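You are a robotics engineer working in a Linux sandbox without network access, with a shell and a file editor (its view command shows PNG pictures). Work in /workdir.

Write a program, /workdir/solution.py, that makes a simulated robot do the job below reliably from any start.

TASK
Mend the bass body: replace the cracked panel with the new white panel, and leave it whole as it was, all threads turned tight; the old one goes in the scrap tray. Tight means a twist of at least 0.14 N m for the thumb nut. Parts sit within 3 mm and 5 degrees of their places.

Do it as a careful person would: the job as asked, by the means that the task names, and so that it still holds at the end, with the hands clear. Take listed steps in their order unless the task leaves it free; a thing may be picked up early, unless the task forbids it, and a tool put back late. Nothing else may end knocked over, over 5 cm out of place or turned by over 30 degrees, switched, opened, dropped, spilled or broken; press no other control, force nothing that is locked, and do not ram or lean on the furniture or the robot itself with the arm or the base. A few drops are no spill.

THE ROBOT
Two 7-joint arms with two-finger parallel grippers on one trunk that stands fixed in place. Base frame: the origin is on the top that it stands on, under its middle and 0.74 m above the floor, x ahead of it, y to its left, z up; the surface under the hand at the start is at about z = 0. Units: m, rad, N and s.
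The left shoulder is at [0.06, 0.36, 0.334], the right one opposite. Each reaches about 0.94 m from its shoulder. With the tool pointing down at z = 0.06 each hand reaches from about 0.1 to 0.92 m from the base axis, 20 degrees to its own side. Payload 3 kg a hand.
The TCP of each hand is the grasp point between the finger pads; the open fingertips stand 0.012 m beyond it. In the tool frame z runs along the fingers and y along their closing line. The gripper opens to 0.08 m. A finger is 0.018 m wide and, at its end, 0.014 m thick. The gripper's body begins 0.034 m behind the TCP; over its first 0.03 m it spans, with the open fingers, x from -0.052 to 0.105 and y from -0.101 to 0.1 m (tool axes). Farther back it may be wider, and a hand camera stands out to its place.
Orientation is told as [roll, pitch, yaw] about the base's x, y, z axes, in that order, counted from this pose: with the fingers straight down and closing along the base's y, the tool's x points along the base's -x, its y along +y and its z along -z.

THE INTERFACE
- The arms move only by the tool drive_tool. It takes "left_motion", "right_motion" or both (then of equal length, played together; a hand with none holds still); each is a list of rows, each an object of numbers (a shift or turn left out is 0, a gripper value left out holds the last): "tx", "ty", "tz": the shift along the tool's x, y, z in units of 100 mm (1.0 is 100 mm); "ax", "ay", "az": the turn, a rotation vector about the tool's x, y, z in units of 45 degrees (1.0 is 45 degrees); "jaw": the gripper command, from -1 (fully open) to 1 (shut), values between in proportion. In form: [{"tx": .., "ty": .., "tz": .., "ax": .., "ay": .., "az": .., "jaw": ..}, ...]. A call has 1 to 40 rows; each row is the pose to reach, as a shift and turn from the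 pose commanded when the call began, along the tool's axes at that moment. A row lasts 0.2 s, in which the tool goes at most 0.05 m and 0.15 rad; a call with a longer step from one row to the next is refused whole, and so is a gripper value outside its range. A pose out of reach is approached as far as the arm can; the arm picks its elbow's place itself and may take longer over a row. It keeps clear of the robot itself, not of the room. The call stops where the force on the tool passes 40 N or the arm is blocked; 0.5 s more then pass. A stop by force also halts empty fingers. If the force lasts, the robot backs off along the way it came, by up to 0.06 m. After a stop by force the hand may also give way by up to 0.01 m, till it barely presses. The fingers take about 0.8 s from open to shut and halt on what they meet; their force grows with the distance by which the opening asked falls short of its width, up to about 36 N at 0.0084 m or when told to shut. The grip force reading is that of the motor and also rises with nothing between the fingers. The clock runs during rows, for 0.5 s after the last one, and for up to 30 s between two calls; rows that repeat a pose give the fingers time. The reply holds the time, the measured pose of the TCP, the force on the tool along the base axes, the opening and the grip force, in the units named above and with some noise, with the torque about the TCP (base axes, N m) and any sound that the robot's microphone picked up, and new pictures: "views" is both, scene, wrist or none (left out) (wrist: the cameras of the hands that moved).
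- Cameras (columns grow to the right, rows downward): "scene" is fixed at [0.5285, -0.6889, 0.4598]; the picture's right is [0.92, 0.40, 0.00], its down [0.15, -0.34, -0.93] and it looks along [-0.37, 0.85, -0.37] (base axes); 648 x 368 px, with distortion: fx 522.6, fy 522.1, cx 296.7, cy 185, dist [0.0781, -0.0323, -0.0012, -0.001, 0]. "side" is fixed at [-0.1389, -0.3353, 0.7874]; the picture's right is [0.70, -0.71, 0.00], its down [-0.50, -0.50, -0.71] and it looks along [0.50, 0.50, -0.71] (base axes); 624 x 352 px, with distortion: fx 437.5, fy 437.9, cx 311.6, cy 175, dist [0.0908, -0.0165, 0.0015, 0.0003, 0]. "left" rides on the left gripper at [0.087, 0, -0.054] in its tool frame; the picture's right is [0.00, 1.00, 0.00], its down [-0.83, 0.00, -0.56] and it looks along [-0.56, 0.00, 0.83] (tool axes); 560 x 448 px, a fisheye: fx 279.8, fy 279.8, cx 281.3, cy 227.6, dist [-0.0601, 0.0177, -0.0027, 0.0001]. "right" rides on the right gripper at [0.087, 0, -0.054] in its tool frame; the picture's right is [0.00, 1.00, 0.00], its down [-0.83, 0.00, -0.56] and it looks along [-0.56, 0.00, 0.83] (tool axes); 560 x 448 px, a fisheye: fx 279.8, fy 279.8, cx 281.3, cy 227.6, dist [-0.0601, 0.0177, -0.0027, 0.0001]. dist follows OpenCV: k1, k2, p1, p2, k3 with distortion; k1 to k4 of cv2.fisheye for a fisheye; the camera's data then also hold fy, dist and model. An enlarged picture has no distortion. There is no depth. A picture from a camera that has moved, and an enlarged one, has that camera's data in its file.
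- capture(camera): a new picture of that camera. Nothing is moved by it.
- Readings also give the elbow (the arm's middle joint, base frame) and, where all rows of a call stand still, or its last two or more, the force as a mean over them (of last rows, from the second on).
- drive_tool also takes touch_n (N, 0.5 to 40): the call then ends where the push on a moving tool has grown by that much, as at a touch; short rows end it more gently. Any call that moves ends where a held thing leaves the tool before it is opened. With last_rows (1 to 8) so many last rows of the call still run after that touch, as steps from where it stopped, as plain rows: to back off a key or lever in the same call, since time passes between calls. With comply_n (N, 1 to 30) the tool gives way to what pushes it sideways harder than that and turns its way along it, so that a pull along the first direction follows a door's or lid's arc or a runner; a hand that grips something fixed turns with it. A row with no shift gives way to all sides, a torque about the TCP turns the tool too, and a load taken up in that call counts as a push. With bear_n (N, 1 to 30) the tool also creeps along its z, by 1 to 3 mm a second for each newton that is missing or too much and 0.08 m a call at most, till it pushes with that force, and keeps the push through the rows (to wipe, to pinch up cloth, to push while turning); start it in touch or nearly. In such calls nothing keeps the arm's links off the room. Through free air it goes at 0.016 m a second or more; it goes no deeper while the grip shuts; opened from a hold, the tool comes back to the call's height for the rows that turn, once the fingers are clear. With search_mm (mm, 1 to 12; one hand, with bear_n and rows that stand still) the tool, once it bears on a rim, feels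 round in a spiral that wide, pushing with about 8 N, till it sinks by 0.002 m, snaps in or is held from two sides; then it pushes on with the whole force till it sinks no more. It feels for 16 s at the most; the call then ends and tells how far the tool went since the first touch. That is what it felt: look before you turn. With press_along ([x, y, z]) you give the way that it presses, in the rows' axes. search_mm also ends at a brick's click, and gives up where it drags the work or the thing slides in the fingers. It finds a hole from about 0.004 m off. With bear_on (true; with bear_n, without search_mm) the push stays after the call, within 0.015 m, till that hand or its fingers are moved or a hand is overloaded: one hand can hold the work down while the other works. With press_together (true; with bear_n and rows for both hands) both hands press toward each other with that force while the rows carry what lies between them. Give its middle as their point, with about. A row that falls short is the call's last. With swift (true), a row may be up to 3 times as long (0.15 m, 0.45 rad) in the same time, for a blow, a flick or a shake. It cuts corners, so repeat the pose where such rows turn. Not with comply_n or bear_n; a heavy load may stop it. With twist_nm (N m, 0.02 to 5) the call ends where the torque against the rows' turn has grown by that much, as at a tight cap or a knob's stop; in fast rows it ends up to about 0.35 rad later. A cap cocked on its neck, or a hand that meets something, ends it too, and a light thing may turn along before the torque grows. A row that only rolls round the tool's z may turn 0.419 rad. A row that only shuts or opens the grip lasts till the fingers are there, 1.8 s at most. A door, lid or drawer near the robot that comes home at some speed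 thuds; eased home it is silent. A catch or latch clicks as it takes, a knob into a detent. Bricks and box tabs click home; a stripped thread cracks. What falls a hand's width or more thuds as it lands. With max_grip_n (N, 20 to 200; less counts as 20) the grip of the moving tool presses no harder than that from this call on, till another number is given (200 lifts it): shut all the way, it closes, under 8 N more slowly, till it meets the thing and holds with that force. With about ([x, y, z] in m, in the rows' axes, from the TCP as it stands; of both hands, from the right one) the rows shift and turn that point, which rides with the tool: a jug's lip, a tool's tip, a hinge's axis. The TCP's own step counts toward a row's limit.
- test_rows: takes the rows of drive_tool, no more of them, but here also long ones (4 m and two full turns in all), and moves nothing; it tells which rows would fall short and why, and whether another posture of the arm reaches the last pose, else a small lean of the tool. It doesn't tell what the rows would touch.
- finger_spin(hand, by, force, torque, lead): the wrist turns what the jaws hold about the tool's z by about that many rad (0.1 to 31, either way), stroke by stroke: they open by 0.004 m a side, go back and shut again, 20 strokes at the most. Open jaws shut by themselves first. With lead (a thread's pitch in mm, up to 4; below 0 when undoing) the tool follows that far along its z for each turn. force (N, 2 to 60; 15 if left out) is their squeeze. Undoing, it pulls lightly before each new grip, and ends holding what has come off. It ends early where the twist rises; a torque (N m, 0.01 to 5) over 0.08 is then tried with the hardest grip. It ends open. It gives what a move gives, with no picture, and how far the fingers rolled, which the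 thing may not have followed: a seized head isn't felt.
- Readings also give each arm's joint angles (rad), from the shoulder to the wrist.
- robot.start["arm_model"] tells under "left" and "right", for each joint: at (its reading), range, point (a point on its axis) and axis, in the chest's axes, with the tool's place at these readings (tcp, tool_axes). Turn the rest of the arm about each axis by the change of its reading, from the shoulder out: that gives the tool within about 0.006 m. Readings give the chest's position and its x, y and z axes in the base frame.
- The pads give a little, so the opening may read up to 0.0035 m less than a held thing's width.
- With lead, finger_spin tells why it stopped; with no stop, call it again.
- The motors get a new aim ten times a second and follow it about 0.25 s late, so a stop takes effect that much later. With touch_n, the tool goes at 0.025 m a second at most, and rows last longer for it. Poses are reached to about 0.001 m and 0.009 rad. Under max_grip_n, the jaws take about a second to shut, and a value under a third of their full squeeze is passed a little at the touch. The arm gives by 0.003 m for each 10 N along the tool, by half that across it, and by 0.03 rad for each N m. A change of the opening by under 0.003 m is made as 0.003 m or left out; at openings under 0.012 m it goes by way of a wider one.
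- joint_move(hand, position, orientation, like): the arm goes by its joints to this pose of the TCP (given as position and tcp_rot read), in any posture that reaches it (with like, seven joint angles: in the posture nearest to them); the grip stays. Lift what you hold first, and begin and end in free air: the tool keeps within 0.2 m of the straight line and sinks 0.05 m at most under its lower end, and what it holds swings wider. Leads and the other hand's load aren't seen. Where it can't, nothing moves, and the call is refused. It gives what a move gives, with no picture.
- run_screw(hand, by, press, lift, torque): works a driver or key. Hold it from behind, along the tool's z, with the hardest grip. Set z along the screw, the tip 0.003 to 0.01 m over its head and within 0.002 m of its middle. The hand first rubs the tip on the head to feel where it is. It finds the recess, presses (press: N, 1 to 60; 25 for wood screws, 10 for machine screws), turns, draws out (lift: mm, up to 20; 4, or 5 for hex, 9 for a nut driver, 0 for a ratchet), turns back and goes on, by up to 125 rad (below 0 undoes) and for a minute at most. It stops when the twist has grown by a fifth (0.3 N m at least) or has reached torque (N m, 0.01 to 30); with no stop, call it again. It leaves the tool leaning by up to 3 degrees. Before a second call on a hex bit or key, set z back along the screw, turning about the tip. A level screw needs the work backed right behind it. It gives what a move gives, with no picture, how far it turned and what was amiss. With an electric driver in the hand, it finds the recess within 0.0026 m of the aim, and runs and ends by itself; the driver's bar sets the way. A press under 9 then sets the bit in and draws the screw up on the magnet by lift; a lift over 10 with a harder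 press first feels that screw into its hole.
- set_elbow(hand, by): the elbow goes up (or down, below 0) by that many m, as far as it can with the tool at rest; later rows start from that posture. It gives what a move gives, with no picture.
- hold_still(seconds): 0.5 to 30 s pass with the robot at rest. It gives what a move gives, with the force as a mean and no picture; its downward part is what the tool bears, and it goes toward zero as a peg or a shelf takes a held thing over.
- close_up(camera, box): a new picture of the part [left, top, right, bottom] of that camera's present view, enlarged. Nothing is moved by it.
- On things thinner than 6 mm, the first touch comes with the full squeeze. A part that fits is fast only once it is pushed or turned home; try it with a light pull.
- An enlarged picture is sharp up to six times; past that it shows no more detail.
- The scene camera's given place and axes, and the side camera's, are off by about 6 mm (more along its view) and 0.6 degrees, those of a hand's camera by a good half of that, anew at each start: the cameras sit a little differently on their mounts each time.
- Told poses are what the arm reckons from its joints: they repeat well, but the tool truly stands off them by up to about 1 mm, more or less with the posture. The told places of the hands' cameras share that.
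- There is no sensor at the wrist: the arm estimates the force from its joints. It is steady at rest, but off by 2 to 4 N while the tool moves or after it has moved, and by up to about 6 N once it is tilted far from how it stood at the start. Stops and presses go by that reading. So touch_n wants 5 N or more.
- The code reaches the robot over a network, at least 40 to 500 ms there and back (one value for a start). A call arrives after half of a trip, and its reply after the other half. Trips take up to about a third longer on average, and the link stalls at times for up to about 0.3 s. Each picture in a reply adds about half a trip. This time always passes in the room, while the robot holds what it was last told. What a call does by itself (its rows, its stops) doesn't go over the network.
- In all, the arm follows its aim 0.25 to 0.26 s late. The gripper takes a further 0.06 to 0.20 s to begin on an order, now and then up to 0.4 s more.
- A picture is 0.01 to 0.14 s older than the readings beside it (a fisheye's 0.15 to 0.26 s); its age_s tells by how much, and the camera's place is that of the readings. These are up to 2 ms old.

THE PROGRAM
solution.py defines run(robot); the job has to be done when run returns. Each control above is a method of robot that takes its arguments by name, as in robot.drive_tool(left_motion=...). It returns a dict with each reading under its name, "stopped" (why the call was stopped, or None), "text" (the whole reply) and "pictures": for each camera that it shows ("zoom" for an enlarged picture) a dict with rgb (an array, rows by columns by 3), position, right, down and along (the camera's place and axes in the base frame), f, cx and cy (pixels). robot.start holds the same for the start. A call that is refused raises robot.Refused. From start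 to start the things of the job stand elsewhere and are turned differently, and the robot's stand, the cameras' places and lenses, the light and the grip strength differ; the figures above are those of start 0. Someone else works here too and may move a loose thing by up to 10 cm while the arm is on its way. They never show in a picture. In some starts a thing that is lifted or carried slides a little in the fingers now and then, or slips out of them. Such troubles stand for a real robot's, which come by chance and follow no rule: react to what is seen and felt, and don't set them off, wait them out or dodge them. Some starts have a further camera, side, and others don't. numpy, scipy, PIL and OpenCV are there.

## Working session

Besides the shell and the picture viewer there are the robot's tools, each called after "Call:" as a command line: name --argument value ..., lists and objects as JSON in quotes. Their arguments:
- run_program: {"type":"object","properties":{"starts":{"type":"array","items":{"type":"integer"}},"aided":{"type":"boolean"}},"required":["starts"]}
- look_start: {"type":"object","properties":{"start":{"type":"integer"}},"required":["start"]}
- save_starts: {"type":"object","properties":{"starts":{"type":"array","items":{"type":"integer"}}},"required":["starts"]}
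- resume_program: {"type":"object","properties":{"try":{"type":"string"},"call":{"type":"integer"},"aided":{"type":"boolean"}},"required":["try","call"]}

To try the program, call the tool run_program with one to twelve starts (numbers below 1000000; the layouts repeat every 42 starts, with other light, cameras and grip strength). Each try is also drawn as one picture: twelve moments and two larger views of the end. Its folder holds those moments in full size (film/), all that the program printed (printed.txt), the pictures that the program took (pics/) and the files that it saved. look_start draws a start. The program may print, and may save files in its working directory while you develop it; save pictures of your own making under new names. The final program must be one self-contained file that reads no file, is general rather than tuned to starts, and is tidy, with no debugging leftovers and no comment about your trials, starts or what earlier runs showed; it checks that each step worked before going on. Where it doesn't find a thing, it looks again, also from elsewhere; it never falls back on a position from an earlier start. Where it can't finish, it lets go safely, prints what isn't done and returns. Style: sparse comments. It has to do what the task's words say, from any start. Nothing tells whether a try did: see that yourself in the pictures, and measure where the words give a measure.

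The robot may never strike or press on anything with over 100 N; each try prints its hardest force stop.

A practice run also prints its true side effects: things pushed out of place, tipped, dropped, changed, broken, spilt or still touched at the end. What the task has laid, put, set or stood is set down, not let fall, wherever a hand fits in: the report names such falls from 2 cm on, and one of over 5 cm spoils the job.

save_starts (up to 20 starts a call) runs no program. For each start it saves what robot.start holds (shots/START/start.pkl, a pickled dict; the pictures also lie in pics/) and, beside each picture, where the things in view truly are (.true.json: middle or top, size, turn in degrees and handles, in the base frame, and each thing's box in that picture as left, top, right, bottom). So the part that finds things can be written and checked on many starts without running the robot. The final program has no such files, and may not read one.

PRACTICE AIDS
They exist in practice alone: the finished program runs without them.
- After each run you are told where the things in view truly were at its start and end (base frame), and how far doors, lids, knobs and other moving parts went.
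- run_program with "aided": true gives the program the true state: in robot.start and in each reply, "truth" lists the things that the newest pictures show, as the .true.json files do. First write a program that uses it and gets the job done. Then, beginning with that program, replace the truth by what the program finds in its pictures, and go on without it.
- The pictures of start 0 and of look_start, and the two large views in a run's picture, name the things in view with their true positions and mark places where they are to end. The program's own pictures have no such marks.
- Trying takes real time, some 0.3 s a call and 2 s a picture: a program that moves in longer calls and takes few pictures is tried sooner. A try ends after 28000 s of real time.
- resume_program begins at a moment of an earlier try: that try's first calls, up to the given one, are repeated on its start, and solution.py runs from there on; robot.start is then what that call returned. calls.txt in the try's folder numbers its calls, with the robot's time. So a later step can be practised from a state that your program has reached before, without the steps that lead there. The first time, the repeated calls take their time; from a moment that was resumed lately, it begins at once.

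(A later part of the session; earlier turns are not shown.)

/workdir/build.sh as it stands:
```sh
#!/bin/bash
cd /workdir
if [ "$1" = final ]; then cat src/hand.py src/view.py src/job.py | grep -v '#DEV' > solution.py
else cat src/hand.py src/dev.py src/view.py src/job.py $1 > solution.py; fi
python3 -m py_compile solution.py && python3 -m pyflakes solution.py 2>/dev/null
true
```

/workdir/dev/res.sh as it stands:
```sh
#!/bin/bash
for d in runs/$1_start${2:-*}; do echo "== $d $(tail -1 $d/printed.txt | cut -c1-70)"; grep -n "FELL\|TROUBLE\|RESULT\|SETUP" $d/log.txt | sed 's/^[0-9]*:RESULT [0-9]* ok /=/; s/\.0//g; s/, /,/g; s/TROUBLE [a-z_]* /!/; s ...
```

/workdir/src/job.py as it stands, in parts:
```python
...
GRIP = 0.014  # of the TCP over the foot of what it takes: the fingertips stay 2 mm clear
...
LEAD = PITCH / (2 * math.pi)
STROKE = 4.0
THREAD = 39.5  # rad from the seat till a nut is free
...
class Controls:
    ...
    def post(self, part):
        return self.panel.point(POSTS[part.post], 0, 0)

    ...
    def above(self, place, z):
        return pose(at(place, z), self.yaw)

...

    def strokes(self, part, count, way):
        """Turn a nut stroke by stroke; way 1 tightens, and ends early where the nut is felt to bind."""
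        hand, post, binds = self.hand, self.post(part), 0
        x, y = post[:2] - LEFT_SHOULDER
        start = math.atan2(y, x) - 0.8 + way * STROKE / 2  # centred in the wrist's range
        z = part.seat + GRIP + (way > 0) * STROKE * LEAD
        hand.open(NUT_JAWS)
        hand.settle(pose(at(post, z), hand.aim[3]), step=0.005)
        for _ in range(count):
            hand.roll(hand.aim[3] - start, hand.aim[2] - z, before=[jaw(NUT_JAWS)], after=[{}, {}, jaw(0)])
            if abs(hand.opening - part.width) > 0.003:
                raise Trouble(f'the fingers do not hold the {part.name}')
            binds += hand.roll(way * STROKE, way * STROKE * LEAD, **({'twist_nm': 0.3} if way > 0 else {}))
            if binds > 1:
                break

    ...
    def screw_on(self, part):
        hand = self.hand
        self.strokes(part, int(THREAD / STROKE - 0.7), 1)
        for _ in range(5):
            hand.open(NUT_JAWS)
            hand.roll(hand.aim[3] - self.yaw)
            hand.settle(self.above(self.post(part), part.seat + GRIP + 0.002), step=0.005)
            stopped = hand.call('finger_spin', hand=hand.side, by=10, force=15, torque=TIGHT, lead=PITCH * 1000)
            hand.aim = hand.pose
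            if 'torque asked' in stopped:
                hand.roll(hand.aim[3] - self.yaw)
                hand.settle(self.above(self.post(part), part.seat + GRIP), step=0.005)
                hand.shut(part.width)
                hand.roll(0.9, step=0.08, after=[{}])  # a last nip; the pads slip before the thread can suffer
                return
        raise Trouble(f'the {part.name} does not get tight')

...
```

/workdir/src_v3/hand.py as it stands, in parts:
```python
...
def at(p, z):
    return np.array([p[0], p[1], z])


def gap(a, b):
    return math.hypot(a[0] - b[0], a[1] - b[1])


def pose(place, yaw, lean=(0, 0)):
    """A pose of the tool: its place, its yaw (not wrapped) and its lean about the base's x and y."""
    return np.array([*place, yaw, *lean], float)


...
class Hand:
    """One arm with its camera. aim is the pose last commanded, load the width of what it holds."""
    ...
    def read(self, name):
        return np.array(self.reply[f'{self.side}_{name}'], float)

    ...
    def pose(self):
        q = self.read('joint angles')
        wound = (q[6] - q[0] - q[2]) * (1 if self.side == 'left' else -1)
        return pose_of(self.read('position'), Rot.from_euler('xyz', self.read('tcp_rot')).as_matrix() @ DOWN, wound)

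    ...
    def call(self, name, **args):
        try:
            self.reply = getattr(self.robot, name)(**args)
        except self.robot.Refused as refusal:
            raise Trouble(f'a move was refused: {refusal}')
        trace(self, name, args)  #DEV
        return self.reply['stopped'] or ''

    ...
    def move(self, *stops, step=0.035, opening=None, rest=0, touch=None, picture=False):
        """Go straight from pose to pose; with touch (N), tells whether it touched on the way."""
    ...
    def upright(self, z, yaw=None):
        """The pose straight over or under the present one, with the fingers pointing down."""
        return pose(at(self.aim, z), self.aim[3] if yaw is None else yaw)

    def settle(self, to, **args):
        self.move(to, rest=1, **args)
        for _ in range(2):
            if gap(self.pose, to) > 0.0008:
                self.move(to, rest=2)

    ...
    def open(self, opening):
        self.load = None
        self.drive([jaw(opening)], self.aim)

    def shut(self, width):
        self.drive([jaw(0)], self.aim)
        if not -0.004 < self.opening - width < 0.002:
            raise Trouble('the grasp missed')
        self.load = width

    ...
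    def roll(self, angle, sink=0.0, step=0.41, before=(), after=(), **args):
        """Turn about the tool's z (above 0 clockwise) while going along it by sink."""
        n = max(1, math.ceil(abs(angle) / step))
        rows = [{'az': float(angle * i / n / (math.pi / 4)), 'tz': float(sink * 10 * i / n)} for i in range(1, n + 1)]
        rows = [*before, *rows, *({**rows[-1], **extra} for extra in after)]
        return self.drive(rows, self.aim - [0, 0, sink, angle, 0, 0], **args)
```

Call:
resume_program --try "045_start123" --call 326 --aided true

```text
start 123: the program ran to its end; ended at 953 s after 201 calls; force stops 1, the hardest at 40 N; side effects: none; picture: runs/046_start123/film.png
truly, at the start (base frame, m): white panel middle [0.223, 0.175, 0.012], turned -90.0 degrees; thumb nut middle [0.254, -0.041, 0.056], turned -90.0 degrees; dome knob middle [0.254, -0.041, 0.071], turned -90.0 degrees; thumb nut middle [0.254, -0.089, 0.056], turned -90.0 degrees; dome knob middle [0.254, -0.089, 0.071], turned -90.0 degrees; thumb nut middle [0.254, -0.137, 0.056], turned -90.0 degrees; dome knob middle [0.254, -0.137, 0.071], turned -90.0 degrees; switch tip middle [0.254, -0.185, 0.067], turned -90.0 degrees; cracked panel middle [0.254, -0.113, 0.048], turned -90.0 degrees; scrap tray top [0.327, 0.191, 0.004], turned -91.0 degrees; leaflet middle [0.558, 0.268, 0.133], turned -93.0 degrees; scrap tray middle [0.327, 0.191, 0.013], turned -91.0 degrees; bass body middle [0.349, -0.19, 0.038], turned -90.0 degrees
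truly, at the end (base frame, m): white panel middle [0.254, -0.111, 0.048], turned -90.0 degrees; thumb nut middle [0.255, -0.039, 0.056], turned 108.0 degrees; dome knob middle [0.381, 0.0, 0.053], turned -90.0 degrees; thumb nut middle [0.255, -0.087, 0.056], turned 110.0 degrees; dome knob middle [0.381, -0.036, 0.053], turned -90.0 degrees; thumb nut middle [0.331, -0.072, 0.048], turned 127.0 degrees; dome knob middle [0.38, -0.072, 0.053], turned -90.0 degrees; switch tip middle [0.429, -0.028, 0.054], turned -90.0 degrees; cracked panel middle [0.328, 0.192, 0.008], turned -91.0 degrees; scrap tray top [0.327, 0.191, 0.004], turned -91.0 degrees; bass body middle [0.349, -0.189, 0.038], turned -90.0 degrees; scrap tray middle [0.327, 0.191, 0.013], turned -91.0 degrees; patch plug middle [0.291, -0.621, 0.007], turned 132.0 degrees; patch plug middle [0.249, -0.621, 0.007], turned 8.0 degrees; power plug middle [0.207, -0.628, 0.006], turned 8.0 degrees
start (-134.0, 0.198, 0.004) -1.576
coarse 0 (-149.0, 0.116, 0.005) -1.88
coarse 1 (-165.0, 0.066, 0.02) -2.18
coarse 2 (179.0, 0.234, 0.005) -2.48
coarse 3 (162.0, 0.082, 0.016) -2.78
coarse 4 (146.0, 0.238, 0.012) -3.08
open (146.0, 0.05, 0.006)
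fine 0 (142.0, -0.024, 0.01) -61
fine 1 (138.0, 0.138, 0.013) -65
fine 2 (134.0, -0.04, 0.019) -69
fine 3 (130.0, 0.07, 0.009) -73
fine 4 (126.0, -0.048, 0.017) -77
fine 5 (123.0, -0.024, 0.019) -81
fine 6 (122.0, 0.096, 0.029) -85
fine 7 (123.0, -0.056, 0.023) -89
fine 8 (122.0, 0.106, 0.036) -93
fine 9 (119.0, 0.108, 0.017) -97
fine 10 (116.0, 0.244, 0.064) -101
fine 11 (113.0, 0.15, 0.05) -105
fine 12 (111.0, 0.302, 0.078) -109
fine 13 (110.0, 0.372, 0.058) -113
fine 14 (110.0, 0.374, 0.056) -117
fine 15 (110.0, 0.228, 0.054) -121
fine 16 (110.0, 0.076, 0.04) -125
fine 17 (110.0, 0.216, 0.054) -129
fine 18 (110.0, -0.02, 0.028) -133
fine 19 (111.0, 0.07, 0.038) -138
fine 20 (111.0, 0.052, 0.029) -141
fine 21 (110.0, 0.228, 0.054) -145
open (110.0, 0.132, 0.007)
free (110.0, 0.034, 0.005)
free (110.0, 0.216, 0.01)
free (110.0, 0.012, 0.007)
```

```bash
cd /workdir && cat > src/t10.py <<'E'


def run(robot):
    hand = Hand(robot, 'left')
    def yaw():
        return min((t for t in hand.reply['truth'] if t['name'] == 'thumb nut'), key=lambda t: gap(t['centre'], hand.pose))['yaw']
    def state(n=9):
        m = [hand.read('moment')[2]]
        for _ in range(n):
            hand.call('hold_still', seconds=0.5); m.append(hand.read('moment')[2])
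        return yaw(), np.round(np.array(m[:-1]) - m[-1], 2).tolist(), round(float(m[-1]), 2)
    hand.aim = hand.pose
    hand.move(hand.upright(0.066))
    hand.shut(0.0206); hand.load = None
    hand.roll(1.45, step=0.1)
    hand.open(0.031); hand.roll(hand.aim[3] + 1.0); hand.shut(0.0206); hand.load = None
    hand.roll(0.3, step=0.1)
    for k in range(9):
        hand.roll(0.07, step=0.07)
        print('fine', k, *state())
    for k in range(3):
        hand.roll(0.5, step=0.08)
        print('long', k, *state(14))
    hand.open(0.031)
    for T in (0.1, 0.15, 0.22, 0.22, 0.3, 0.3, 0.4, 0.4, 0.6):
        hand.roll(hand.aim[3] + 1.57)
        s = hand.call('finger_spin', hand='left', by=1.5, force=15, torque=T, lead=1.25); hand.aim = hand.pose
        print(T, s[:60], yaw(), [l[:130] for l in hand.reply['text'].splitlines() if 'roll' in l or 'heard' in l][:2])
E
./build.sh src/t10.py
```

```text
(no output)
```

Call:
resume_program --try "045_start123" --call 326 --aided true

```text
start 123: the program ran to its end; ended at 1004 s after 161 calls; force stops 0; side effects: none; picture: runs/047_start123/film.png
truly, at the start (base frame, m): white panel middle [0.223, 0.175, 0.012], turned -90.0 degrees; thumb nut middle [0.254, -0.041, 0.056], turned -90.0 degrees; dome knob middle [0.254, -0.041, 0.071], turned -90.0 degrees; thumb nut middle [0.254, -0.089, 0.056], turned -90.0 degrees; dome knob middle [0.254, -0.089, 0.071], turned -90.0 degrees; thumb nut middle [0.254, -0.137, 0.056], turned -90.0 degrees; dome knob middle [0.254, -0.137, 0.071], turned -90.0 degrees; switch tip middle [0.254, -0.185, 0.067], turned -90.0 degrees; cracked panel middle [0.254, -0.113, 0.048], turned -90.0 degrees; scrap tray top [0.327, 0.191, 0.004], turned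 -91.0 degrees; leaflet middle [0.558, 0.268, 0.133], turned -93.0 degrees; scrap tray middle [0.327, 0.191, 0.013], turned -91.0 degrees; bass body middle [0.349, -0.19, 0.038], turned -90.0 degrees
truly, at the end (base frame, m): white panel middle [0.253, -0.11, 0.048], turned -90.0 degrees; thumb nut middle [0.255, -0.039, 0.056], turned 108.0 degrees; dome knob middle [0.381, 0.0, 0.053], turned -90.0 degrees; thumb nut middle [0.254, -0.087, 0.056], turned 109.0 degrees; dome knob middle [0.381, -0.036, 0.053], turned -90.0 degrees; thumb nut middle [0.331, -0.071, 0.048], turned 127.0 degrees; dome knob middle [0.38, -0.071, 0.053], turned -90.0 degrees; switch tip middle [0.428, -0.028, 0.054], turned -90.0 degrees; cracked panel middle [0.328, 0.192, 0.008], turned -91.0 degrees; scrap tray top [0.327, 0.191, 0.004], turned -91.0 degrees; bass body middle [0.349, -0.188, 0.038], turned -90.0 degrees; scrap tray middle [0.327, 0.191, 0.013], turned -91.0 degrees; patch plug middle [0.291, -0.621, 0.007], turned 132.0 degrees; patch plug middle [0.249, -0.621, 0.007], turned 8.0 degrees; power plug middle [0.207, -0.628, 0.006], turned 8.0 degrees
fine 0 124.0 [0.09, 0.04, 0.05, 0.07, 0.02, 0.01, 0.02, -0.02, -0.01] 0.2
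fine 1 121.0 [0.1, 0.04, -0.07, -0.05, -0.03, -0.04, -0.05, -0.08, -0.07] 0.23
fine 2 121.0 [0.14, 0.1, 0.03, 0.04, 0.01, -0.05, 0.02, -0.03, 0.02] 0.08
fine 3 122.0 [0.03, 0.04, 0.04, 0.05, -0.03, -0.05, -0.04, -0.03, -0.02] 0.19
fine 4 121.0 [0.1, -0.03, 0.03, 0.04, 0.03, -0.05, -0.1, 0.03, -0.04] 0.1
fine 5 118.0 [0.09, -0.01, 0.05, 0.08, 0.0, -0.03, 0.05, -0.04, 0.07] 0.09
fine 6 115.0 [0.19, 0.02, 0.09, -0.07, -0.01, 0.05, -0.04, 0.01, 0.02] 0.12
fine 7 112.0 [0.09, -0.07, -0.09, -0.04, -0.02, 0.05, 0.01, -0.09, -0.04] 0.24
fine 8 110.0 [0.33, 0.22, 0.17, 0.09, 0.16, -0.02, -0.01, 0.16, 0.05] 0.05
long 0 111.0 [0.06, 0.07, 0.0, 0.04, 0.02, 0.01, -0.04, 0.02, -0.06, -0.07, -0.09, -0.05, 0.03, 0.07] 0.11
long 1 111.0 [0.14, 0.04, 0.04, 0.09, -0.03, 0.03, 0.07, -0.07, -0.01, 0.1, -0.04, -0.03, -0.05, 0.08] 0.12
long 2 111.0 [0.17, 0.12, 0.01, 0.01, 0.02, 0.02, 0.07, 0.02, 0.04, -0.01, 0.08, -0.02, -0.03, 0.09] -0.03
0.1 the twist at the wrist rose to the torque asked for 111.0 ['fingers rolled: 0.035']
0.15 the twist at the wrist rose to the torque asked for 111.0 ['fingers rolled: 0.035']
0.22  110.0 ['fingers rolled: 1.501']
0.22  110.0 ['fingers rolled: 1.501']
0.3  110.0 ['fingers rolled: 1.501']
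0.3  110.0 ['fingers rolled: 1.501']
0.4  110.0 ['fingers rolled: 1.501']
0.4  109.0 ['fingers rolled: 1.501']
0.6  109.0 ['fingers rolled: 1.501']
```

```bash
cd /workdir && cat > src/t10.py <<'E'


def run(robot):
    hand = Hand(robot, 'left')
    def nut():
        return min((t for t in hand.reply['truth'] if t['name'] == 'thumb nut'), key=lambda t: gap(t['centre'], hand.pose))
    def yaw():
        return nut()['yaw']
    def shut():
        hand.shut(0.0206); hand.load = None
    def back():
        hand.open(0.031); hand.roll(hand.aim[3] + 0.6)
        hand.settle(pose(at(nut()['centre'], hand.aim[2]), hand.aim[3]))
    def series(n, step):
        m = []
        for _ in range(n):
            hand.roll(step, step=step); m.append(hand.read('moment')[2])
        return np.array(m)
    print(nut())
    hand.aim = hand.pose
    hand.move(hand.upright(0.066))
    back(); a = series(30, 0.1); back(); b = series(30, 0.1)
    print('free', a.mean().round(3), b.mean().round(3), a.std().round(3), 'diff sd', (a - b).std().round(3))
    back(); shut(); hand.roll(2.3, step=0.1); print('seat', yaw())
    back(); shut(); c = series(30, 0.1)
    print('slip', yaw(), c.mean().round(3), np.round(c - (a + b) / 2, 2).tolist())
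    for name, z, step, kw in (('slow', 0.066, 0.04, {}), ('mid', 0.066, 0.2, {}), ('fast', 0.066, 0.41, {}), ('fast', 0.066, 0.41, {}), ('low', 0.0648, 0.1, {}), ('lowfast', 0.0648, 0.41, {}),
                          ('high', 0.068, 0.41, {})):
        back(); hand.settle(hand.upright(z)); shut()
        hand.roll(min(2.4, 39 * step), step=step, **kw)
        print(name, yaw(), round(float(hand.read('moment')[2]), 2), float(hand.read('finger_force')), [l[:80] for l in hand.reply['text'].splitlines() if 'heard' in l])
    hand.open(0.031)
E
./build.sh src/t10.py
```

```text
(no output)
```

Call:
resume_program --try "045_start123" --call 326 --aided true

```text
start 123: the program ran to its end; ended at 898 s after 149 calls; force stops 0; side effects: none; picture: runs/048_start123/film.png
truly, at the start (base frame, m): white panel middle [0.223, 0.175, 0.012], turned -90.0 degrees; thumb nut middle [0.254, -0.041, 0.056], turned -90.0 degrees; dome knob middle [0.254, -0.041, 0.071], turned -90.0 degrees; thumb nut middle [0.254, -0.089, 0.056], turned -90.0 degrees; dome knob middle [0.254, -0.089, 0.071], turned -90.0 degrees; thumb nut middle [0.254, -0.137, 0.056], turned -90.0 degrees; dome knob middle [0.254, -0.137, 0.071], turned -90.0 degrees; switch tip middle [0.254, -0.185, 0.067], turned -90.0 degrees; cracked panel middle [0.254, -0.113, 0.048], turned -90.0 degrees; scrap tray top [0.327, 0.191, 0.004], turned -91.0 degrees; leaflet middle [0.558, 0.268, 0.133], turned -93.0 degrees; scrap tray middle [0.327, 0.191, 0.013], turned -91.0 degrees; bass body middle [0.349, -0.19, 0.038], turned -90.0 degrees
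truly, at the end (base frame, m): white panel middle [0.254, -0.11, 0.048], turned -91.0 degrees; thumb nut middle [0.255, -0.039, 0.056], turned 107.0 degrees; dome knob middle [0.381, 0.001, 0.053], turned -90.0 degrees; thumb nut middle [0.255, -0.087, 0.056], turned 106.0 degrees; dome knob middle [0.381, -0.036, 0.053], turned -90.0 degrees; thumb nut middle [0.331, -0.071, 0.048], turned 127.0 degrees; dome knob middle [0.381, -0.072, 0.053], turned -91.0 degrees; switch tip middle [0.429, -0.028, 0.054], turned -90.0 degrees; cracked panel middle [0.328, 0.192, 0.008], turned -91.0 degrees; scrap tray top [0.327, 0.191, 0.004], turned -91.0 degrees; bass body middle [0.349, -0.188, 0.038], turned -90.0 degrees; scrap tray middle [0.327, 0.191, 0.013], turned -91.0 degrees; patch plug middle [0.291, -0.621, 0.007], turned 132.0 degrees; patch plug middle [0.249, -0.621, 0.007], turned 8.0 degrees; power plug middle [0.207, -0.628, 0.006], turned 8.0 degrees
{'name': 'thumb nut', 'centre': [0.255, -0.087, 0.057], 'size': [0.022, 0.021, 0.008], 'yaw': -134.0, 'tilt': 0, 'foot_top_z': [0.052, 0.061]}
free 0.124 0.056 0.085 diff sd 0.137
seat 113.0
slip 109.0 0.245 [0.15, 0.54, 0.18, -0.02, -0.08, 0.12, 0.24, 0.05, 0.24, 0.04, 0.09, 0.12, 0.14, 0.34, 0.17, 0.24, -0.02, 0.01, 0.12, 0.41, 0.22, 0.23, -0.12, -0.06, 0.07, 0.46, 0.14, 0.1, 0.34, 0.22]
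slow 108.0 0.13 31.9 []
mid 107.0 0.1 31.3 []
fast 107.0 0.16 32.2 []
fast 107.0 0.09 32.1 []
low 107.0 -0.06 32.0 []
lowfast 106.0 0.07 31.6 []
high 106.0 0.23 32.1 []
```

```bash
cd /workdir && grep -c "10 15 0.22" runs/045_start*/log.txt runs/03[56]_start*/log.txt | sed 's/runs\///; s/_start/:/; s/\/log.txt//' | tr '\n' ' '; python3 - <<'E'
p='src/job.py'; s=open(p).read()
def rep(a,b,n=1):
    global s
    assert s.count(a)==n,(a,s.count(a))
    s=s.replace(a,b)
rep('''    def strokes(self, part, count, way):
        """Turn a nut stroke by stroke; way 1 tightens, and ends early where the nut is felt to bind."""''','''    def strokes(self, part, count, way, lead=LEAD, **args):
        """Turn a nut stroke by stroke, way 1 tightening; with twist_nm it ends early where the nut is felt to bind."""''')
rep("(way > 0) * STROKE * LEAD","(way > 0) * STROKE * lead")
rep("binds += hand.roll(way * STROKE, way * STROKE * LEAD, **({'twist_nm': 0.3} if way > 0 else {}))","binds += hand.roll(way * STROKE, way * STROKE * lead, **args)")
rep("self.strokes(part, int(THREAD / STROKE - 0.7), 1)","self.strokes(part, int(THREAD / STROKE - 0.7), 1, twist_nm=0.3)")
rep('''                hand.roll(hand.aim[3] - self.yaw)
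                hand.settle(self.above(self.post(part), part.seat + GRIP), step=0.005)
                hand.shut(part.width)
                hand.roll(0.9, step=0.08, after=[{}])  # a last nip; the pads slip before the thread can suffer
''','''                self.strokes(part, 1, 1, lead=0, step=0.16)  # a last nip; the pads slip before the thread can suffer
''')
open(p,'w').write(s)
E
cat > src/t10.py <<'E'


def run(robot):
    hand = Hand(robot, 'left')
    def nut():
        return min((t for t in hand.reply['truth'] if t['name'] == 'thumb nut'), key=lambda t: gap(t['centre'], hand.pose))
    def yaw():
        return nut()['yaw']
    def shut():
        hand.shut(0.0206); hand.load = None
    def back():
        hand.open(0.031); hand.roll(hand.aim[3] + 0.3)
        hand.settle(pose(at(nut()['centre'], hand.aim[2]), hand.aim[3]))
    hand.aim = hand.pose
    hand.move(hand.upright(0.066))
    back(); shut(); hand.roll(3.0, step=0.16); print('seat', yaw())
    for name, step, kw in [('mid', 0.16, {})] * 4 + [('fast', 0.41, {})] * 4 + [('swift', 0.44, {'swift': True})] * 2:
        back(); shut()
        hand.roll(3.0, step=step, **kw)
        print(name, yaw(), round(float(hand.read('moment')[2]), 2), float(hand.read('finger_force')), [l[:80] for l in hand.reply['text'].splitlines() if 'heard' in l])
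    hand.open(0.031)
E
./build.sh src/t10.py; grep -n finger_spin runs/045_start116/calls.txt; grep -h -o "op 0.020[0-9] [0-9.]*" runs/03[56]_start*/log.txt | awk '{print $3}' | sort -n | sed -n '1p;$p'
```

```text
045:104:3 045:114:3 045:116:3 045:118:5 045:120:4 045:123:3 035:100:5 035:101:3 035:102:3 035:103:4 035:104:3 035:105:3 035:106:3 035:107:4 035:108:3 035:109:3 035:110:3 035:111:5 250:250 608.4 s finger_spin
293:293 739.0 s finger_spin
338:338 861.5 s finger_spin
33.3
45.6
```

```bash
cd /workdir && for d in runs/035_start* runs/04[345]_start*; do echo -n "${d:14:3}:$(grep -h -o "op 0.020[0-9] [0-9.]*" $d/log.txt | awk '{print $3}' | sort -n | awk '{a[NR]=$1} END{print a[int(NR/2)]}') "; done
```

```text
100:42.0 101:38.0 102:40.0 103:40.9 104:44.9 105:40.1 106:41.0 107:40.0 108:42.0 109:33.9 110:41.9 111:43.9 100:41.9 104:45.0 107:40.0 113:41.0 116:40.0 119: 101:38.0 105:40.0 107:40.0 110:42.0 114: 118:44.0 119:38.0 120:38.0 104:45.0 114:37.0 116:40.0 118:43.9 120:38.0 123:31.9 
```

```bash
cd /workdir && grep -n finger_spin runs/045_start104/calls.txt
```

```text
252:252 657.5 s finger_spin
297:297 798.9 s finger_spin
340:340 924.7 s finger_spin
```

Call:
resume_program --try "045_start104" --call 296 --aided true

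```text
start 104: the program ran to its end; ended at 879 s after 57 calls; force stops 0; side effects: none; picture: runs/049_start104/film.png
truly, at the start (base frame, m): white panel middle [0.273, 0.225, 0.012], turned -90.0 degrees; thumb nut middle [0.304, 0.009, 0.056], turned -90.0 degrees; dome knob middle [0.304, 0.009, 0.071], turned -90.0 degrees; thumb nut middle [0.304, -0.039, 0.056], turned -90.0 degrees; dome knob middle [0.304, -0.039, 0.071], turned -90.0 degrees; thumb nut middle [0.304, -0.087, 0.056], turned -90.0 degrees; dome knob middle [0.304, -0.087, 0.071], turned -90.0 degrees; switch tip middle [0.304, -0.135, 0.067], turned -90.0 degrees; cracked panel middle [0.304, -0.063, 0.048], turned -90.0 degrees; scrap tray top [0.386, 0.269, 0.004], turned -76.0 degrees; leaflet middle [0.624, 0.321, 0.133], turned -90.0 degrees; scrap tray middle [0.386, 0.269, 0.013], turned -76.0 degrees; bass body middle [0.399, -0.14, 0.038], turned -90.0 degrees
truly, at the end (base frame, m): white panel middle [0.306, -0.058, 0.048], turned -91.0 degrees; thumb nut middle [0.308, 0.014, 0.056], turned 87.0 degrees; dome knob middle [0.435, 0.051, 0.053], turned -91.0 degrees; thumb nut middle [0.307, -0.034, 0.056], turned 99.0 degrees; dome knob middle [0.435, 0.016, 0.053], turned -91.0 degrees; thumb nut middle [0.384, -0.019, 0.048], turned 130.0 degrees; dome knob middle [0.434, -0.019, 0.053], turned -91.0 degrees; switch tip middle [0.483, 0.023, 0.054], turned -91.0 degrees; cracked panel middle [0.387, 0.267, 0.008], turned -76.0 degrees; scrap tray top [0.386, 0.269, 0.004], turned -76.0 degrees; bass body middle [0.4, -0.137, 0.038], turned -91.0 degrees; scrap tray middle [0.386, 0.269, 0.013], turned -76.0 degrees; patch plug middle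 [0.341, -0.571, 0.007], turned 132.0 degrees; patch plug middle [0.299, -0.571, 0.007], turned 8.0 degrees; power plug middle [0.257, -0.578, 0.006], turned 8.0 degrees; power plug middle [0.215, -0.578, 0.006], turned 98.0 degrees
seat 104.0
mid 103.0 0.58 44.7 []
mid 102.0 0.45 44.8 []
mid 101.0 0.48 45.1 []
mid 101.0 0.32 45.1 []
fast 100.0 0.34 44.9 []
fast 100.0 0.22 44.6 []
fast 100.0 0.43 45.4 []
fast 100.0 0.4 45.1 []
swift 99.0 0.24 44.8 []
swift 99.0 0.19 44.6 []
```

```bash
cd /workdir && sed -i 's/self.strokes(part, 1, 1, lead=0, step=0.16)/self.strokes(part, 2, 1, lead=0, step=0.2)/' src/job.py && ./build.sh src/t9.py
```

```text
(no output)
```

Call:
run_program --starts '[109,123,114,101,105,102,106,115]' --aided true

```text
start 109: the program ran to its end; ended at 2659 s after 1500 calls; force stops 0; side effects: none; picture: runs/050_start109/film.png
truly, at the start (base frame, m): white panel middle [0.273, 0.175, 0.012], turned -90.0 degrees; thumb nut middle [0.304, -0.041, 0.056], turned -90.0 degrees; dome knob middle [0.304, -0.041, 0.071], turned -90.0 degrees; thumb nut middle [0.304, -0.089, 0.056], turned -90.0 degrees; dome knob middle [0.304, -0.089, 0.071], turned -90.0 degrees; thumb nut middle [0.304, -0.137, 0.056], turned -90.0 degrees; dome knob middle [0.304, -0.137, 0.071], turned -90.0 degrees; switch tip middle [0.304, -0.185, 0.067], turned -90.0 degrees; cracked panel middle [0.304, -0.113, 0.048], turned -90.0 degrees; scrap tray top [0.398, 0.195, 0.004], turned -107.0 degrees; leaflet middle [0.615, 0.254, 0.133], turned -95.0 degrees; scrap tray middle [0.398, 0.195, 0.013], turned -107.0 degrees; bass body middle [0.399, -0.19, 0.038], turned -90.0 degrees
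truly, at the end (base frame, m): white panel middle [0.305, -0.109, 0.048], turned -90.0 degrees; thumb nut middle [0.305, -0.038, 0.056], turned 83.0 degrees; dome knob middle [0.305, -0.038, 0.071], turned -33.0 degrees; dome knob middle [0.305, -0.086, 0.071], turned 5.0 degrees; thumb nut middle [0.304, -0.134, 0.056], turned -32.0 degrees; dome knob middle [0.304, -0.134, 0.071], turned -179.0 degrees; switch tip middle [0.304, -0.182, 0.067], turned -118.0 degrees; cracked panel middle [0.4, 0.195, 0.008], turned -107.0 degrees; scrap tray top [0.398, 0.195, 0.004], turned -107.0 degrees; bass body middle [0.399, -0.188, 0.038], turned -91.0 degrees; patch plug middle [0.341, -0.621, 0.007], turned 132.0 degrees; patch plug middle [0.299, -0.621, 0.007], turned 8.0 degrees; power plug middle [0.257, -0.628, 0.006], turned 8.0 degrees; scrap tray middle [0.398, 0.195, 0.013], turned -107.0 degrees; power plug middle [0.215, -0.628, 0.006], turned 98.0 degrees
Trying again, as the thumb nut 3 is upside down.
ok

start 123: the program ran to its end; ended at 2418 s after 1449 calls; force stops 1, the hardest at 40 N; side effects: none; picture: runs/050_start123/film.png
truly, at the start (base frame, m): white panel middle [0.223, 0.175, 0.012], turned -90.0 degrees; thumb nut middle [0.254, -0.041, 0.056], turned -90.0 degrees; dome knob middle [0.254, -0.041, 0.071], turned -90.0 degrees; thumb nut middle [0.254, -0.089, 0.056], turned -90.0 degrees; dome knob middle [0.254, -0.089, 0.071], turned -90.0 degrees; thumb nut middle [0.254, -0.137, 0.056], turned -90.0 degrees; dome knob middle [0.254, -0.137, 0.071], turned -90.0 degrees; switch tip middle [0.254, -0.185, 0.067], turned -90.0 degrees; cracked panel middle [0.254, -0.113, 0.048], turned -90.0 degrees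; scrap tray top [0.327, 0.191, 0.004], turned -91.0 degrees; leaflet middle [0.558, 0.268, 0.133], turned -93.0 degrees; scrap tray middle [0.327, 0.191, 0.013], turned -91.0 degrees; bass body middle [0.349, -0.19, 0.038], turned -90.0 degrees
truly, at the end (base frame, m): white panel middle [0.257, -0.109, 0.048], turned -91.0 degrees; thumb nut middle [0.258, -0.038, 0.056], turned -148.0 degrees; dome knob middle [0.258, -0.038, 0.071], turned -99.0 degrees; thumb nut middle [0.257, -0.086, 0.056], turned 131.0 degrees; dome knob middle [0.257, -0.086, 0.071], turned -119.0 degrees; thumb nut middle [0.256, -0.134, 0.056], turned 83.0 degrees; dome knob middle [0.256, -0.134, 0.071], turned -29.0 degrees; switch tip middle [0.256, -0.182, 0.067], turned -30.0 degrees; cracked panel middle [0.329, 0.193, 0.008], turned -91.0 degrees; scrap tray top [0.327, 0.191, 0.004], turned -91.0 degrees; bass body middle [0.35, -0.188, 0.038], turned -91.0 degrees; patch plug middle [0.291, -0.621, 0.007], turned 132.0 degrees; scrap tray middle [0.327, 0.191, 0.013], turned -91.0 degrees; patch plug middle [0.249, -0.621, 0.007], turned 8.0 degrees; power plug middle [0.207, -0.628, 0.006], turned 8.0 degrees
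Trying again, as a part slipped from the fingers.
Trying again, as a part slipped from the fingers.
Trying again, as a part slipped from the fingers.
ok

start 114: the program ran to its end; ended at 3689 s after 2047 calls; force stops 0; side effects: none; picture: runs/050_start114/film.png
truly, at the start (base frame, m): white panel middle [0.223, 0.125, 0.012], turned -90.0 degrees; thumb nut middle [0.254, -0.091, 0.056], turned -90.0 degrees; dome knob middle [0.254, -0.091, 0.071], turned -90.0 degrees; thumb nut middle [0.254, -0.139, 0.056], turned -90.0 degrees; dome knob middle [0.254, -0.139, 0.071], turned -90.0 degrees; thumb nut middle [0.254, -0.187, 0.056], turned -90.0 degrees; dome knob middle [0.254, -0.187, 0.071], turned -90.0 degrees; switch tip middle [0.254, -0.235, 0.067], turned -90.0 degrees; cracked panel middle [0.254, -0.163, 0.048], turned -90.0 degrees; scrap tray top [0.347, 0.139, 0.004], turned -95.0 degrees; leaflet middle [0.554, 0.217, 0.133], turned -92.0 degrees; bass body middle [0.349, -0.24, 0.038], turned -90.0 degrees; scrap tray middle [0.347, 0.139, 0.013], turned -95.0 degrees
truly, at the end (base frame, m): white panel middle [0.253, -0.16, 0.048], turned -90.0 degrees; thumb nut middle [0.254, -0.089, 0.056], turned 52.0 degrees; dome knob middle [0.254, -0.089, 0.071], turned -53.0 degrees; thumb nut middle [0.254, -0.137, 0.056], turned 69.0 degrees; dome knob middle [0.254, -0.137, 0.071], turned -98.0 degrees; thumb nut middle [0.253, -0.185, 0.056], turned -133.0 degrees; dome knob middle [0.253, -0.185, 0.071], turned 122.0 degrees; switch tip middle [0.253, -0.233, 0.067], turned 121.0 degrees; cracked panel middle [0.347, 0.139, 0.008], turned -94.0 degrees; scrap tray top [0.347, 0.139, 0.004], turned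 -95.0 degrees; bass body middle [0.348, -0.238, 0.038], turned -90.0 degrees; scrap tray middle [0.347, 0.139, 0.013], turned -95.0 degrees; patch plug middle [0.291, -0.671, 0.007], turned 132.0 degrees; patch plug middle [0.249, -0.671, 0.007], turned 8.0 degrees
Trying again, as the left hand cannot reach there.
Trying again, as the grasp missed.
Trying again, as a part slipped from the fingers.
Trying again, as the thumb nut 3 is upside down.
Trying again, as the thumb nut 2 is upside down.
Trying again, as the left hand cannot reach there.
Trying again, as the thumb nut 2 is upside down.
Trying again, as the left hand cannot reach there.
Trying again, as the thumb nut 2 is upside down.
Trying again, as the thumb nut 1 is upside down.
Trying again, as a part slipped from the fingers.
ok

start 101: the program ran to its end; ended at 3731 s after 1636 calls; force stops 1, the hardest at 40 N; side effects: none; picture: runs/050_start101/film.png
truly, at the start (base frame, m): white panel middle [0.223, 0.175, 0.012], turned -90.0 degrees; thumb nut middle [0.254, -0.041, 0.056], turned -90.0 degrees; dome knob middle [0.254, -0.041, 0.071], turned -90.0 degrees; thumb nut middle [0.254, -0.089, 0.056], turned -90.0 degrees; dome knob middle [0.254, -0.089, 0.071], turned -90.0 degrees; thumb nut middle [0.254, -0.137, 0.056], turned -90.0 degrees; dome knob middle [0.254, -0.137, 0.071], turned -90.0 degrees; switch tip middle [0.254, -0.185, 0.067], turned -90.0 degrees; cracked panel middle [0.254, -0.113, 0.048], turned -90.0 degrees; scrap tray top [0.342, 0.2, 0.004], turned -86.0 degrees; leaflet middle [0.545, 0.263, 0.133], turned -85.0 degrees; bass body middle [0.349, -0.19, 0.038], turned -90.0 degrees; scrap tray middle [0.342, 0.2, 0.013], turned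 -86.0 degrees
truly, at the end (base frame, m): white panel middle [0.255, -0.113, 0.048], turned -91.0 degrees; thumb nut middle [0.255, -0.04, 0.056], turned -87.0 degrees; dome knob middle [0.255, -0.04, 0.071], turned -115.0 degrees; thumb nut middle [0.255, -0.088, 0.056], turned 180.0 degrees; dome knob middle [0.255, -0.088, 0.071], turned 147.0 degrees; thumb nut middle [0.255, -0.136, 0.056], turned -55.0 degrees; dome knob middle [0.255, -0.136, 0.071], turned -171.0 degrees; switch tip middle [0.254, -0.184, 0.067], turned -136.0 degrees; cracked panel middle [0.346, 0.2, 0.008], turned -86.0 degrees; scrap tray top [0.342, 0.2, 0.004], turned -86.0 degrees; bass body middle [0.349, -0.189, 0.038], turned -90.0 degrees; patch plug middle [0.291, -0.621, 0.007], turned 132.0 degrees; patch plug middle [0.249, -0.621, 0.007], turned 8.0 degrees; scrap tray middle [0.342, 0.2, 0.013], turned -86.0 degrees; power plug middle [0.207, -0.628, 0.006], turned 8.0 degrees
Trying again, as the fingers do not hold the thumb nut 3.
Trying again, as the thumb nut 3 does not get tight.
Trying again, as the thumb nut 3 does not get tight.
Trying again, as the thumb nut 3 is upside down.
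ok

start 105: the program ran to its end; ended at 3324 s after 1682 calls; force stops 0; side effects: none; picture: runs/050_start105/film.png
truly, at the start (base frame, m): white panel middle [0.224, 0.277, 0.012], turned -91.0 degrees; thumb nut middle [0.254, 0.059, 0.056], turned -90.0 degrees; dome knob middle [0.254, 0.059, 0.071], turned -90.0 degrees; thumb nut middle [0.254, 0.011, 0.056], turned -90.0 degrees; dome knob middle [0.254, 0.011, 0.071], turned -90.0 degrees; thumb nut middle [0.254, -0.037, 0.056], turned -90.0 degrees; dome knob middle [0.254, -0.037, 0.071], turned -90.0 degrees; switch tip middle [0.254, -0.085, 0.067], turned -90.0 degrees; cracked panel middle [0.254, -0.013, 0.048], turned -90.0 degrees; scrap tray top [0.321, 0.295, 0.004], turned -86.0 degrees; leaflet middle [0.567, 0.367, 0.133], turned -93.0 degrees; scrap tray middle [0.321, 0.295, 0.013], turned -86.0 degrees; bass body middle [0.349, -0.09, 0.038], turned -90.0 degrees
truly, at the end (base frame, m): white panel middle [0.254, -0.008, 0.048], turned -91.0 degrees; thumb nut middle [0.255, 0.064, 0.056], turned -62.0 degrees; dome knob middle [0.255, 0.064, 0.071], turned -98.0 degrees; thumb nut middle [0.254, 0.016, 0.056], turned -25.0 degrees; dome knob middle [0.254, 0.016, 0.071], turned -128.0 degrees; thumb nut middle [0.253, -0.032, 0.056], turned -62.0 degrees; dome knob middle [0.253, -0.032, 0.071], turned 94.0 degrees; switch tip middle [0.253, -0.08, 0.067], turned 69.0 degrees; cracked panel middle [0.322, 0.295, 0.008], turned -86.0 degrees; scrap tray top [0.321, 0.295, 0.004], turned -86.0 degrees; bass body middle [0.348, -0.086, 0.038], turned -91.0 degrees; patch plug middle [0.291, -0.521, 0.007], turned 132.0 degrees; patch plug middle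 [0.249, -0.521, 0.007], turned 8.0 degrees; power plug middle [0.207, -0.528, 0.006], turned 8.0 degrees; scrap tray middle [0.321, 0.295, 0.013], turned -86.0 degrees; patch lead middle [0.27, -0.638, 0.003]
Trying again, as the dome knob 2 was not found.
Trying again, as the dome knob 2 was not found.
Trying again, as the thumb nut 3 is upside down.
Trying again, as the thumb nut 1 is upside down.
ok

start 102: the program ran to its end; ended at 1259 s after 620 calls; force stops 0; side effects: none; picture: runs/050_start102/film.png
truly, at the start (base frame, m): white panel middle [0.223, 0.175, 0.012], turned -90.0 degrees; thumb nut middle [0.254, -0.041, 0.056], turned -90.0 degrees; dome knob middle [0.254, -0.041, 0.071], turned -90.0 degrees; thumb nut middle [0.254, -0.089, 0.056], turned -90.0 degrees; dome knob middle [0.254, -0.089, 0.071], turned -90.0 degrees; thumb nut middle [0.254, -0.137, 0.056], turned -90.0 degrees; dome knob middle [0.254, -0.137, 0.071], turned -90.0 degrees; switch tip middle [0.254, -0.185, 0.067], turned -90.0 degrees; cracked panel middle [0.254, -0.113, 0.048], turned -90.0 degrees; scrap tray top [0.367, 0.217, 0.004], turned -83.0 degrees; leaflet middle [0.562, 0.257, 0.133], turned -89.0 degrees; bass body middle [0.349, -0.19, 0.038], turned -90.0 degrees; scrap tray middle [0.367, 0.217, 0.013], turned -83.0 degrees
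truly, at the end (base frame, m): white panel middle [0.223, 0.175, 0.012], turned -90.0 degrees; thumb nut middle [0.254, -0.041, 0.056], turned -90.0 degrees; dome knob middle [0.257, -0.039, 0.077], turned -92.0 degrees; thumb nut middle [0.254, -0.089, 0.056], turned -90.0 degrees; dome knob middle [0.379, -0.035, 0.053], turned -99.0 degrees; thumb nut middle [0.254, -0.137, 0.056], turned -90.0 degrees; dome knob middle [0.379, -0.071, 0.053], turned -85.0 degrees; switch tip middle [0.426, -0.027, 0.054], turned -166.0 degrees; cracked panel middle [0.254, -0.113, 0.048], turned -90.0 degrees; scrap tray top [0.367, 0.217, 0.004], turned -83.0 degrees; bass body middle [0.349, -0.19, 0.038], turned -90.0 degrees; scrap tray middle [0.367, 0.217, 0.013], turned -83.0 degrees; leaflet middle [0.562, 0.257, 0.133], turned -89.0 degrees; patch plug middle [0.291, -0.621, 0.007], turned 132.0 degrees; patch plug middle [0.249, -0.621, 0.007], turned 8.0 degrees; power plug middle [0.207, -0.628, 0.006], turned 8.0 degrees
Trying again, as the dome knob 3 was not found.
Trying again, as the dome knob 3 was not found.
Trying again, as the dome knob 3 was not found.
Trying again, as the dome knob 3 was not found.
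Trying again, as the dome knob 3 was not found.
Trying again, as the dome knob 3 was not found.
Trying again, as the dome knob 3 was not found.
failed 5 the dome knob 3 was not found

start 106: the program ran to its end; ended at 2747 s after 1526 calls; force stops 4, the hardest at 40 N; side effects: none; picture: runs/050_start106/film.png
truly, at the start (base frame, m): white panel middle [0.223, 0.175, 0.012], turned -90.0 degrees; thumb nut middle [0.254, -0.041, 0.056], turned -90.0 degrees; dome knob middle [0.254, -0.041, 0.071], turned -90.0 degrees; thumb nut middle [0.254, -0.089, 0.056], turned -90.0 degrees; dome knob middle [0.254, -0.089, 0.071], turned -90.0 degrees; thumb nut middle [0.254, -0.137, 0.056], turned -90.0 degrees; dome knob middle [0.254, -0.137, 0.071], turned -90.0 degrees; switch tip middle [0.254, -0.185, 0.067], turned -90.0 degrees; cracked panel middle [0.254, -0.113, 0.048], turned -90.0 degrees; scrap tray top [0.33, 0.197, 0.004], turned -82.0 degrees; leaflet middle [0.566, 0.269, 0.133], turned -92.0 degrees; bass body middle [0.349, -0.19, 0.038], turned -90.0 degrees; scrap tray middle [0.33, 0.197, 0.013], turned -82.0 degrees
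truly, at the end (base frame, m): white panel middle [0.254, -0.11, 0.048], turned -90.0 degrees; thumb nut middle [0.255, -0.039, 0.056], turned -41.0 degrees; dome knob middle [0.255, -0.039, 0.071], turned -35.0 degrees; thumb nut middle [0.255, -0.087, 0.056], turned -13.0 degrees; dome knob middle [0.255, -0.087, 0.071], turned -89.0 degrees; thumb nut middle [0.255, -0.135, 0.056], turned -124.0 degrees; dome knob middle [0.255, -0.135, 0.071], turned -59.0 degrees; switch tip middle [0.254, -0.183, 0.067], turned 92.0 degrees; cracked panel middle [0.332, 0.197, 0.008], turned -83.0 degrees; scrap tray top [0.33, 0.197, 0.004], turned -82.0 degrees; bass body middle [0.349, -0.188, 0.038], turned -90.0 degrees; patch plug middle [0.291, -0.621, 0.007], turned 132.0 degrees; patch plug middle [0.249, -0.621, 0.007], turned 8.0 degrees; scrap tray middle [0.33, 0.197, 0.013], turned -82.0 degrees; power plug middle [0.207, -0.628, 0.006], turned 8.0 degrees
Trying again, as the left hand met something.
Trying again, as the left hand met something.
Trying again, as the left hand met something.
ok

start 115: the program ran to its end; ended at 3632 s after 1689 calls; force stops 0; side effects: none; picture: runs/050_start115/film.png
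truly, at the start (base frame, m): white panel middle [0.273, 0.125, 0.012], turned -90.0 degrees; thumb nut middle [0.304, -0.091, 0.056], turned -90.0 degrees; dome knob middle [0.304, -0.091, 0.071], turned -90.0 degrees; thumb nut middle [0.304, -0.139, 0.056], turned -90.0 degrees; dome knob middle [0.304, -0.139, 0.071], turned -90.0 degrees; thumb nut middle [0.304, -0.187, 0.056], turned -90.0 degrees; dome knob middle [0.304, -0.187, 0.071], turned -90.0 degrees; switch tip middle [0.304, -0.235, 0.067], turned -90.0 degrees; cracked panel middle [0.304, -0.163, 0.048], turned -90.0 degrees; scrap tray top [0.426, 0.184, 0.004], turned -76.0 degrees; leaflet middle [0.627, 0.21, 0.133], turned -90.0 degrees; scrap tray middle [0.426, 0.184, 0.013], turned -76.0 degrees; bass body middle [0.399, -0.24, 0.038], turned -90.0 degrees
truly, at the end (base frame, m): white panel middle [0.306, -0.157, 0.048], turned -92.0 degrees; thumb nut middle [0.308, -0.086, 0.056], turned -72.0 degrees; dome knob middle [0.308, -0.086, 0.071], turned -20.0 degrees; thumb nut middle [0.307, -0.134, 0.056], turned 29.0 degrees; dome knob middle [0.307, -0.134, 0.071], turned -134.0 degrees; thumb nut middle [0.306, -0.182, 0.056], turned -125.0 degrees; dome knob middle [0.306, -0.182, 0.071], turned 2.0 degrees; switch tip middle [0.305, -0.23, 0.067], turned 116.0 degrees; cracked panel middle [0.428, 0.184, 0.008], turned -76.0 degrees; scrap tray top [0.426, 0.184, 0.004], turned -76.0 degrees; bass body middle [0.399, -0.236, 0.038], turned -91.0 degrees; patch plug middle [0.341, -0.671, 0.007], turned 132.0 degrees; patch plug middle [0.299, -0.671, 0.007], turned 8.0 degrees; power plug middle [0.257, -0.678, 0.006], turned 8.0 degrees
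Trying again, as the dome knob 2 was not found.
Trying again, as the dome knob 2 was not found.
Trying again, as the dome knob 2 was not found.
Trying again, as the thumb nut 3 does not get tight.
Trying again, as the thumb nut 3 does not get tight.
Trying again, as the thumb nut 3 is upside down.
Trying again, as a part slipped from the fingers.
ok
```

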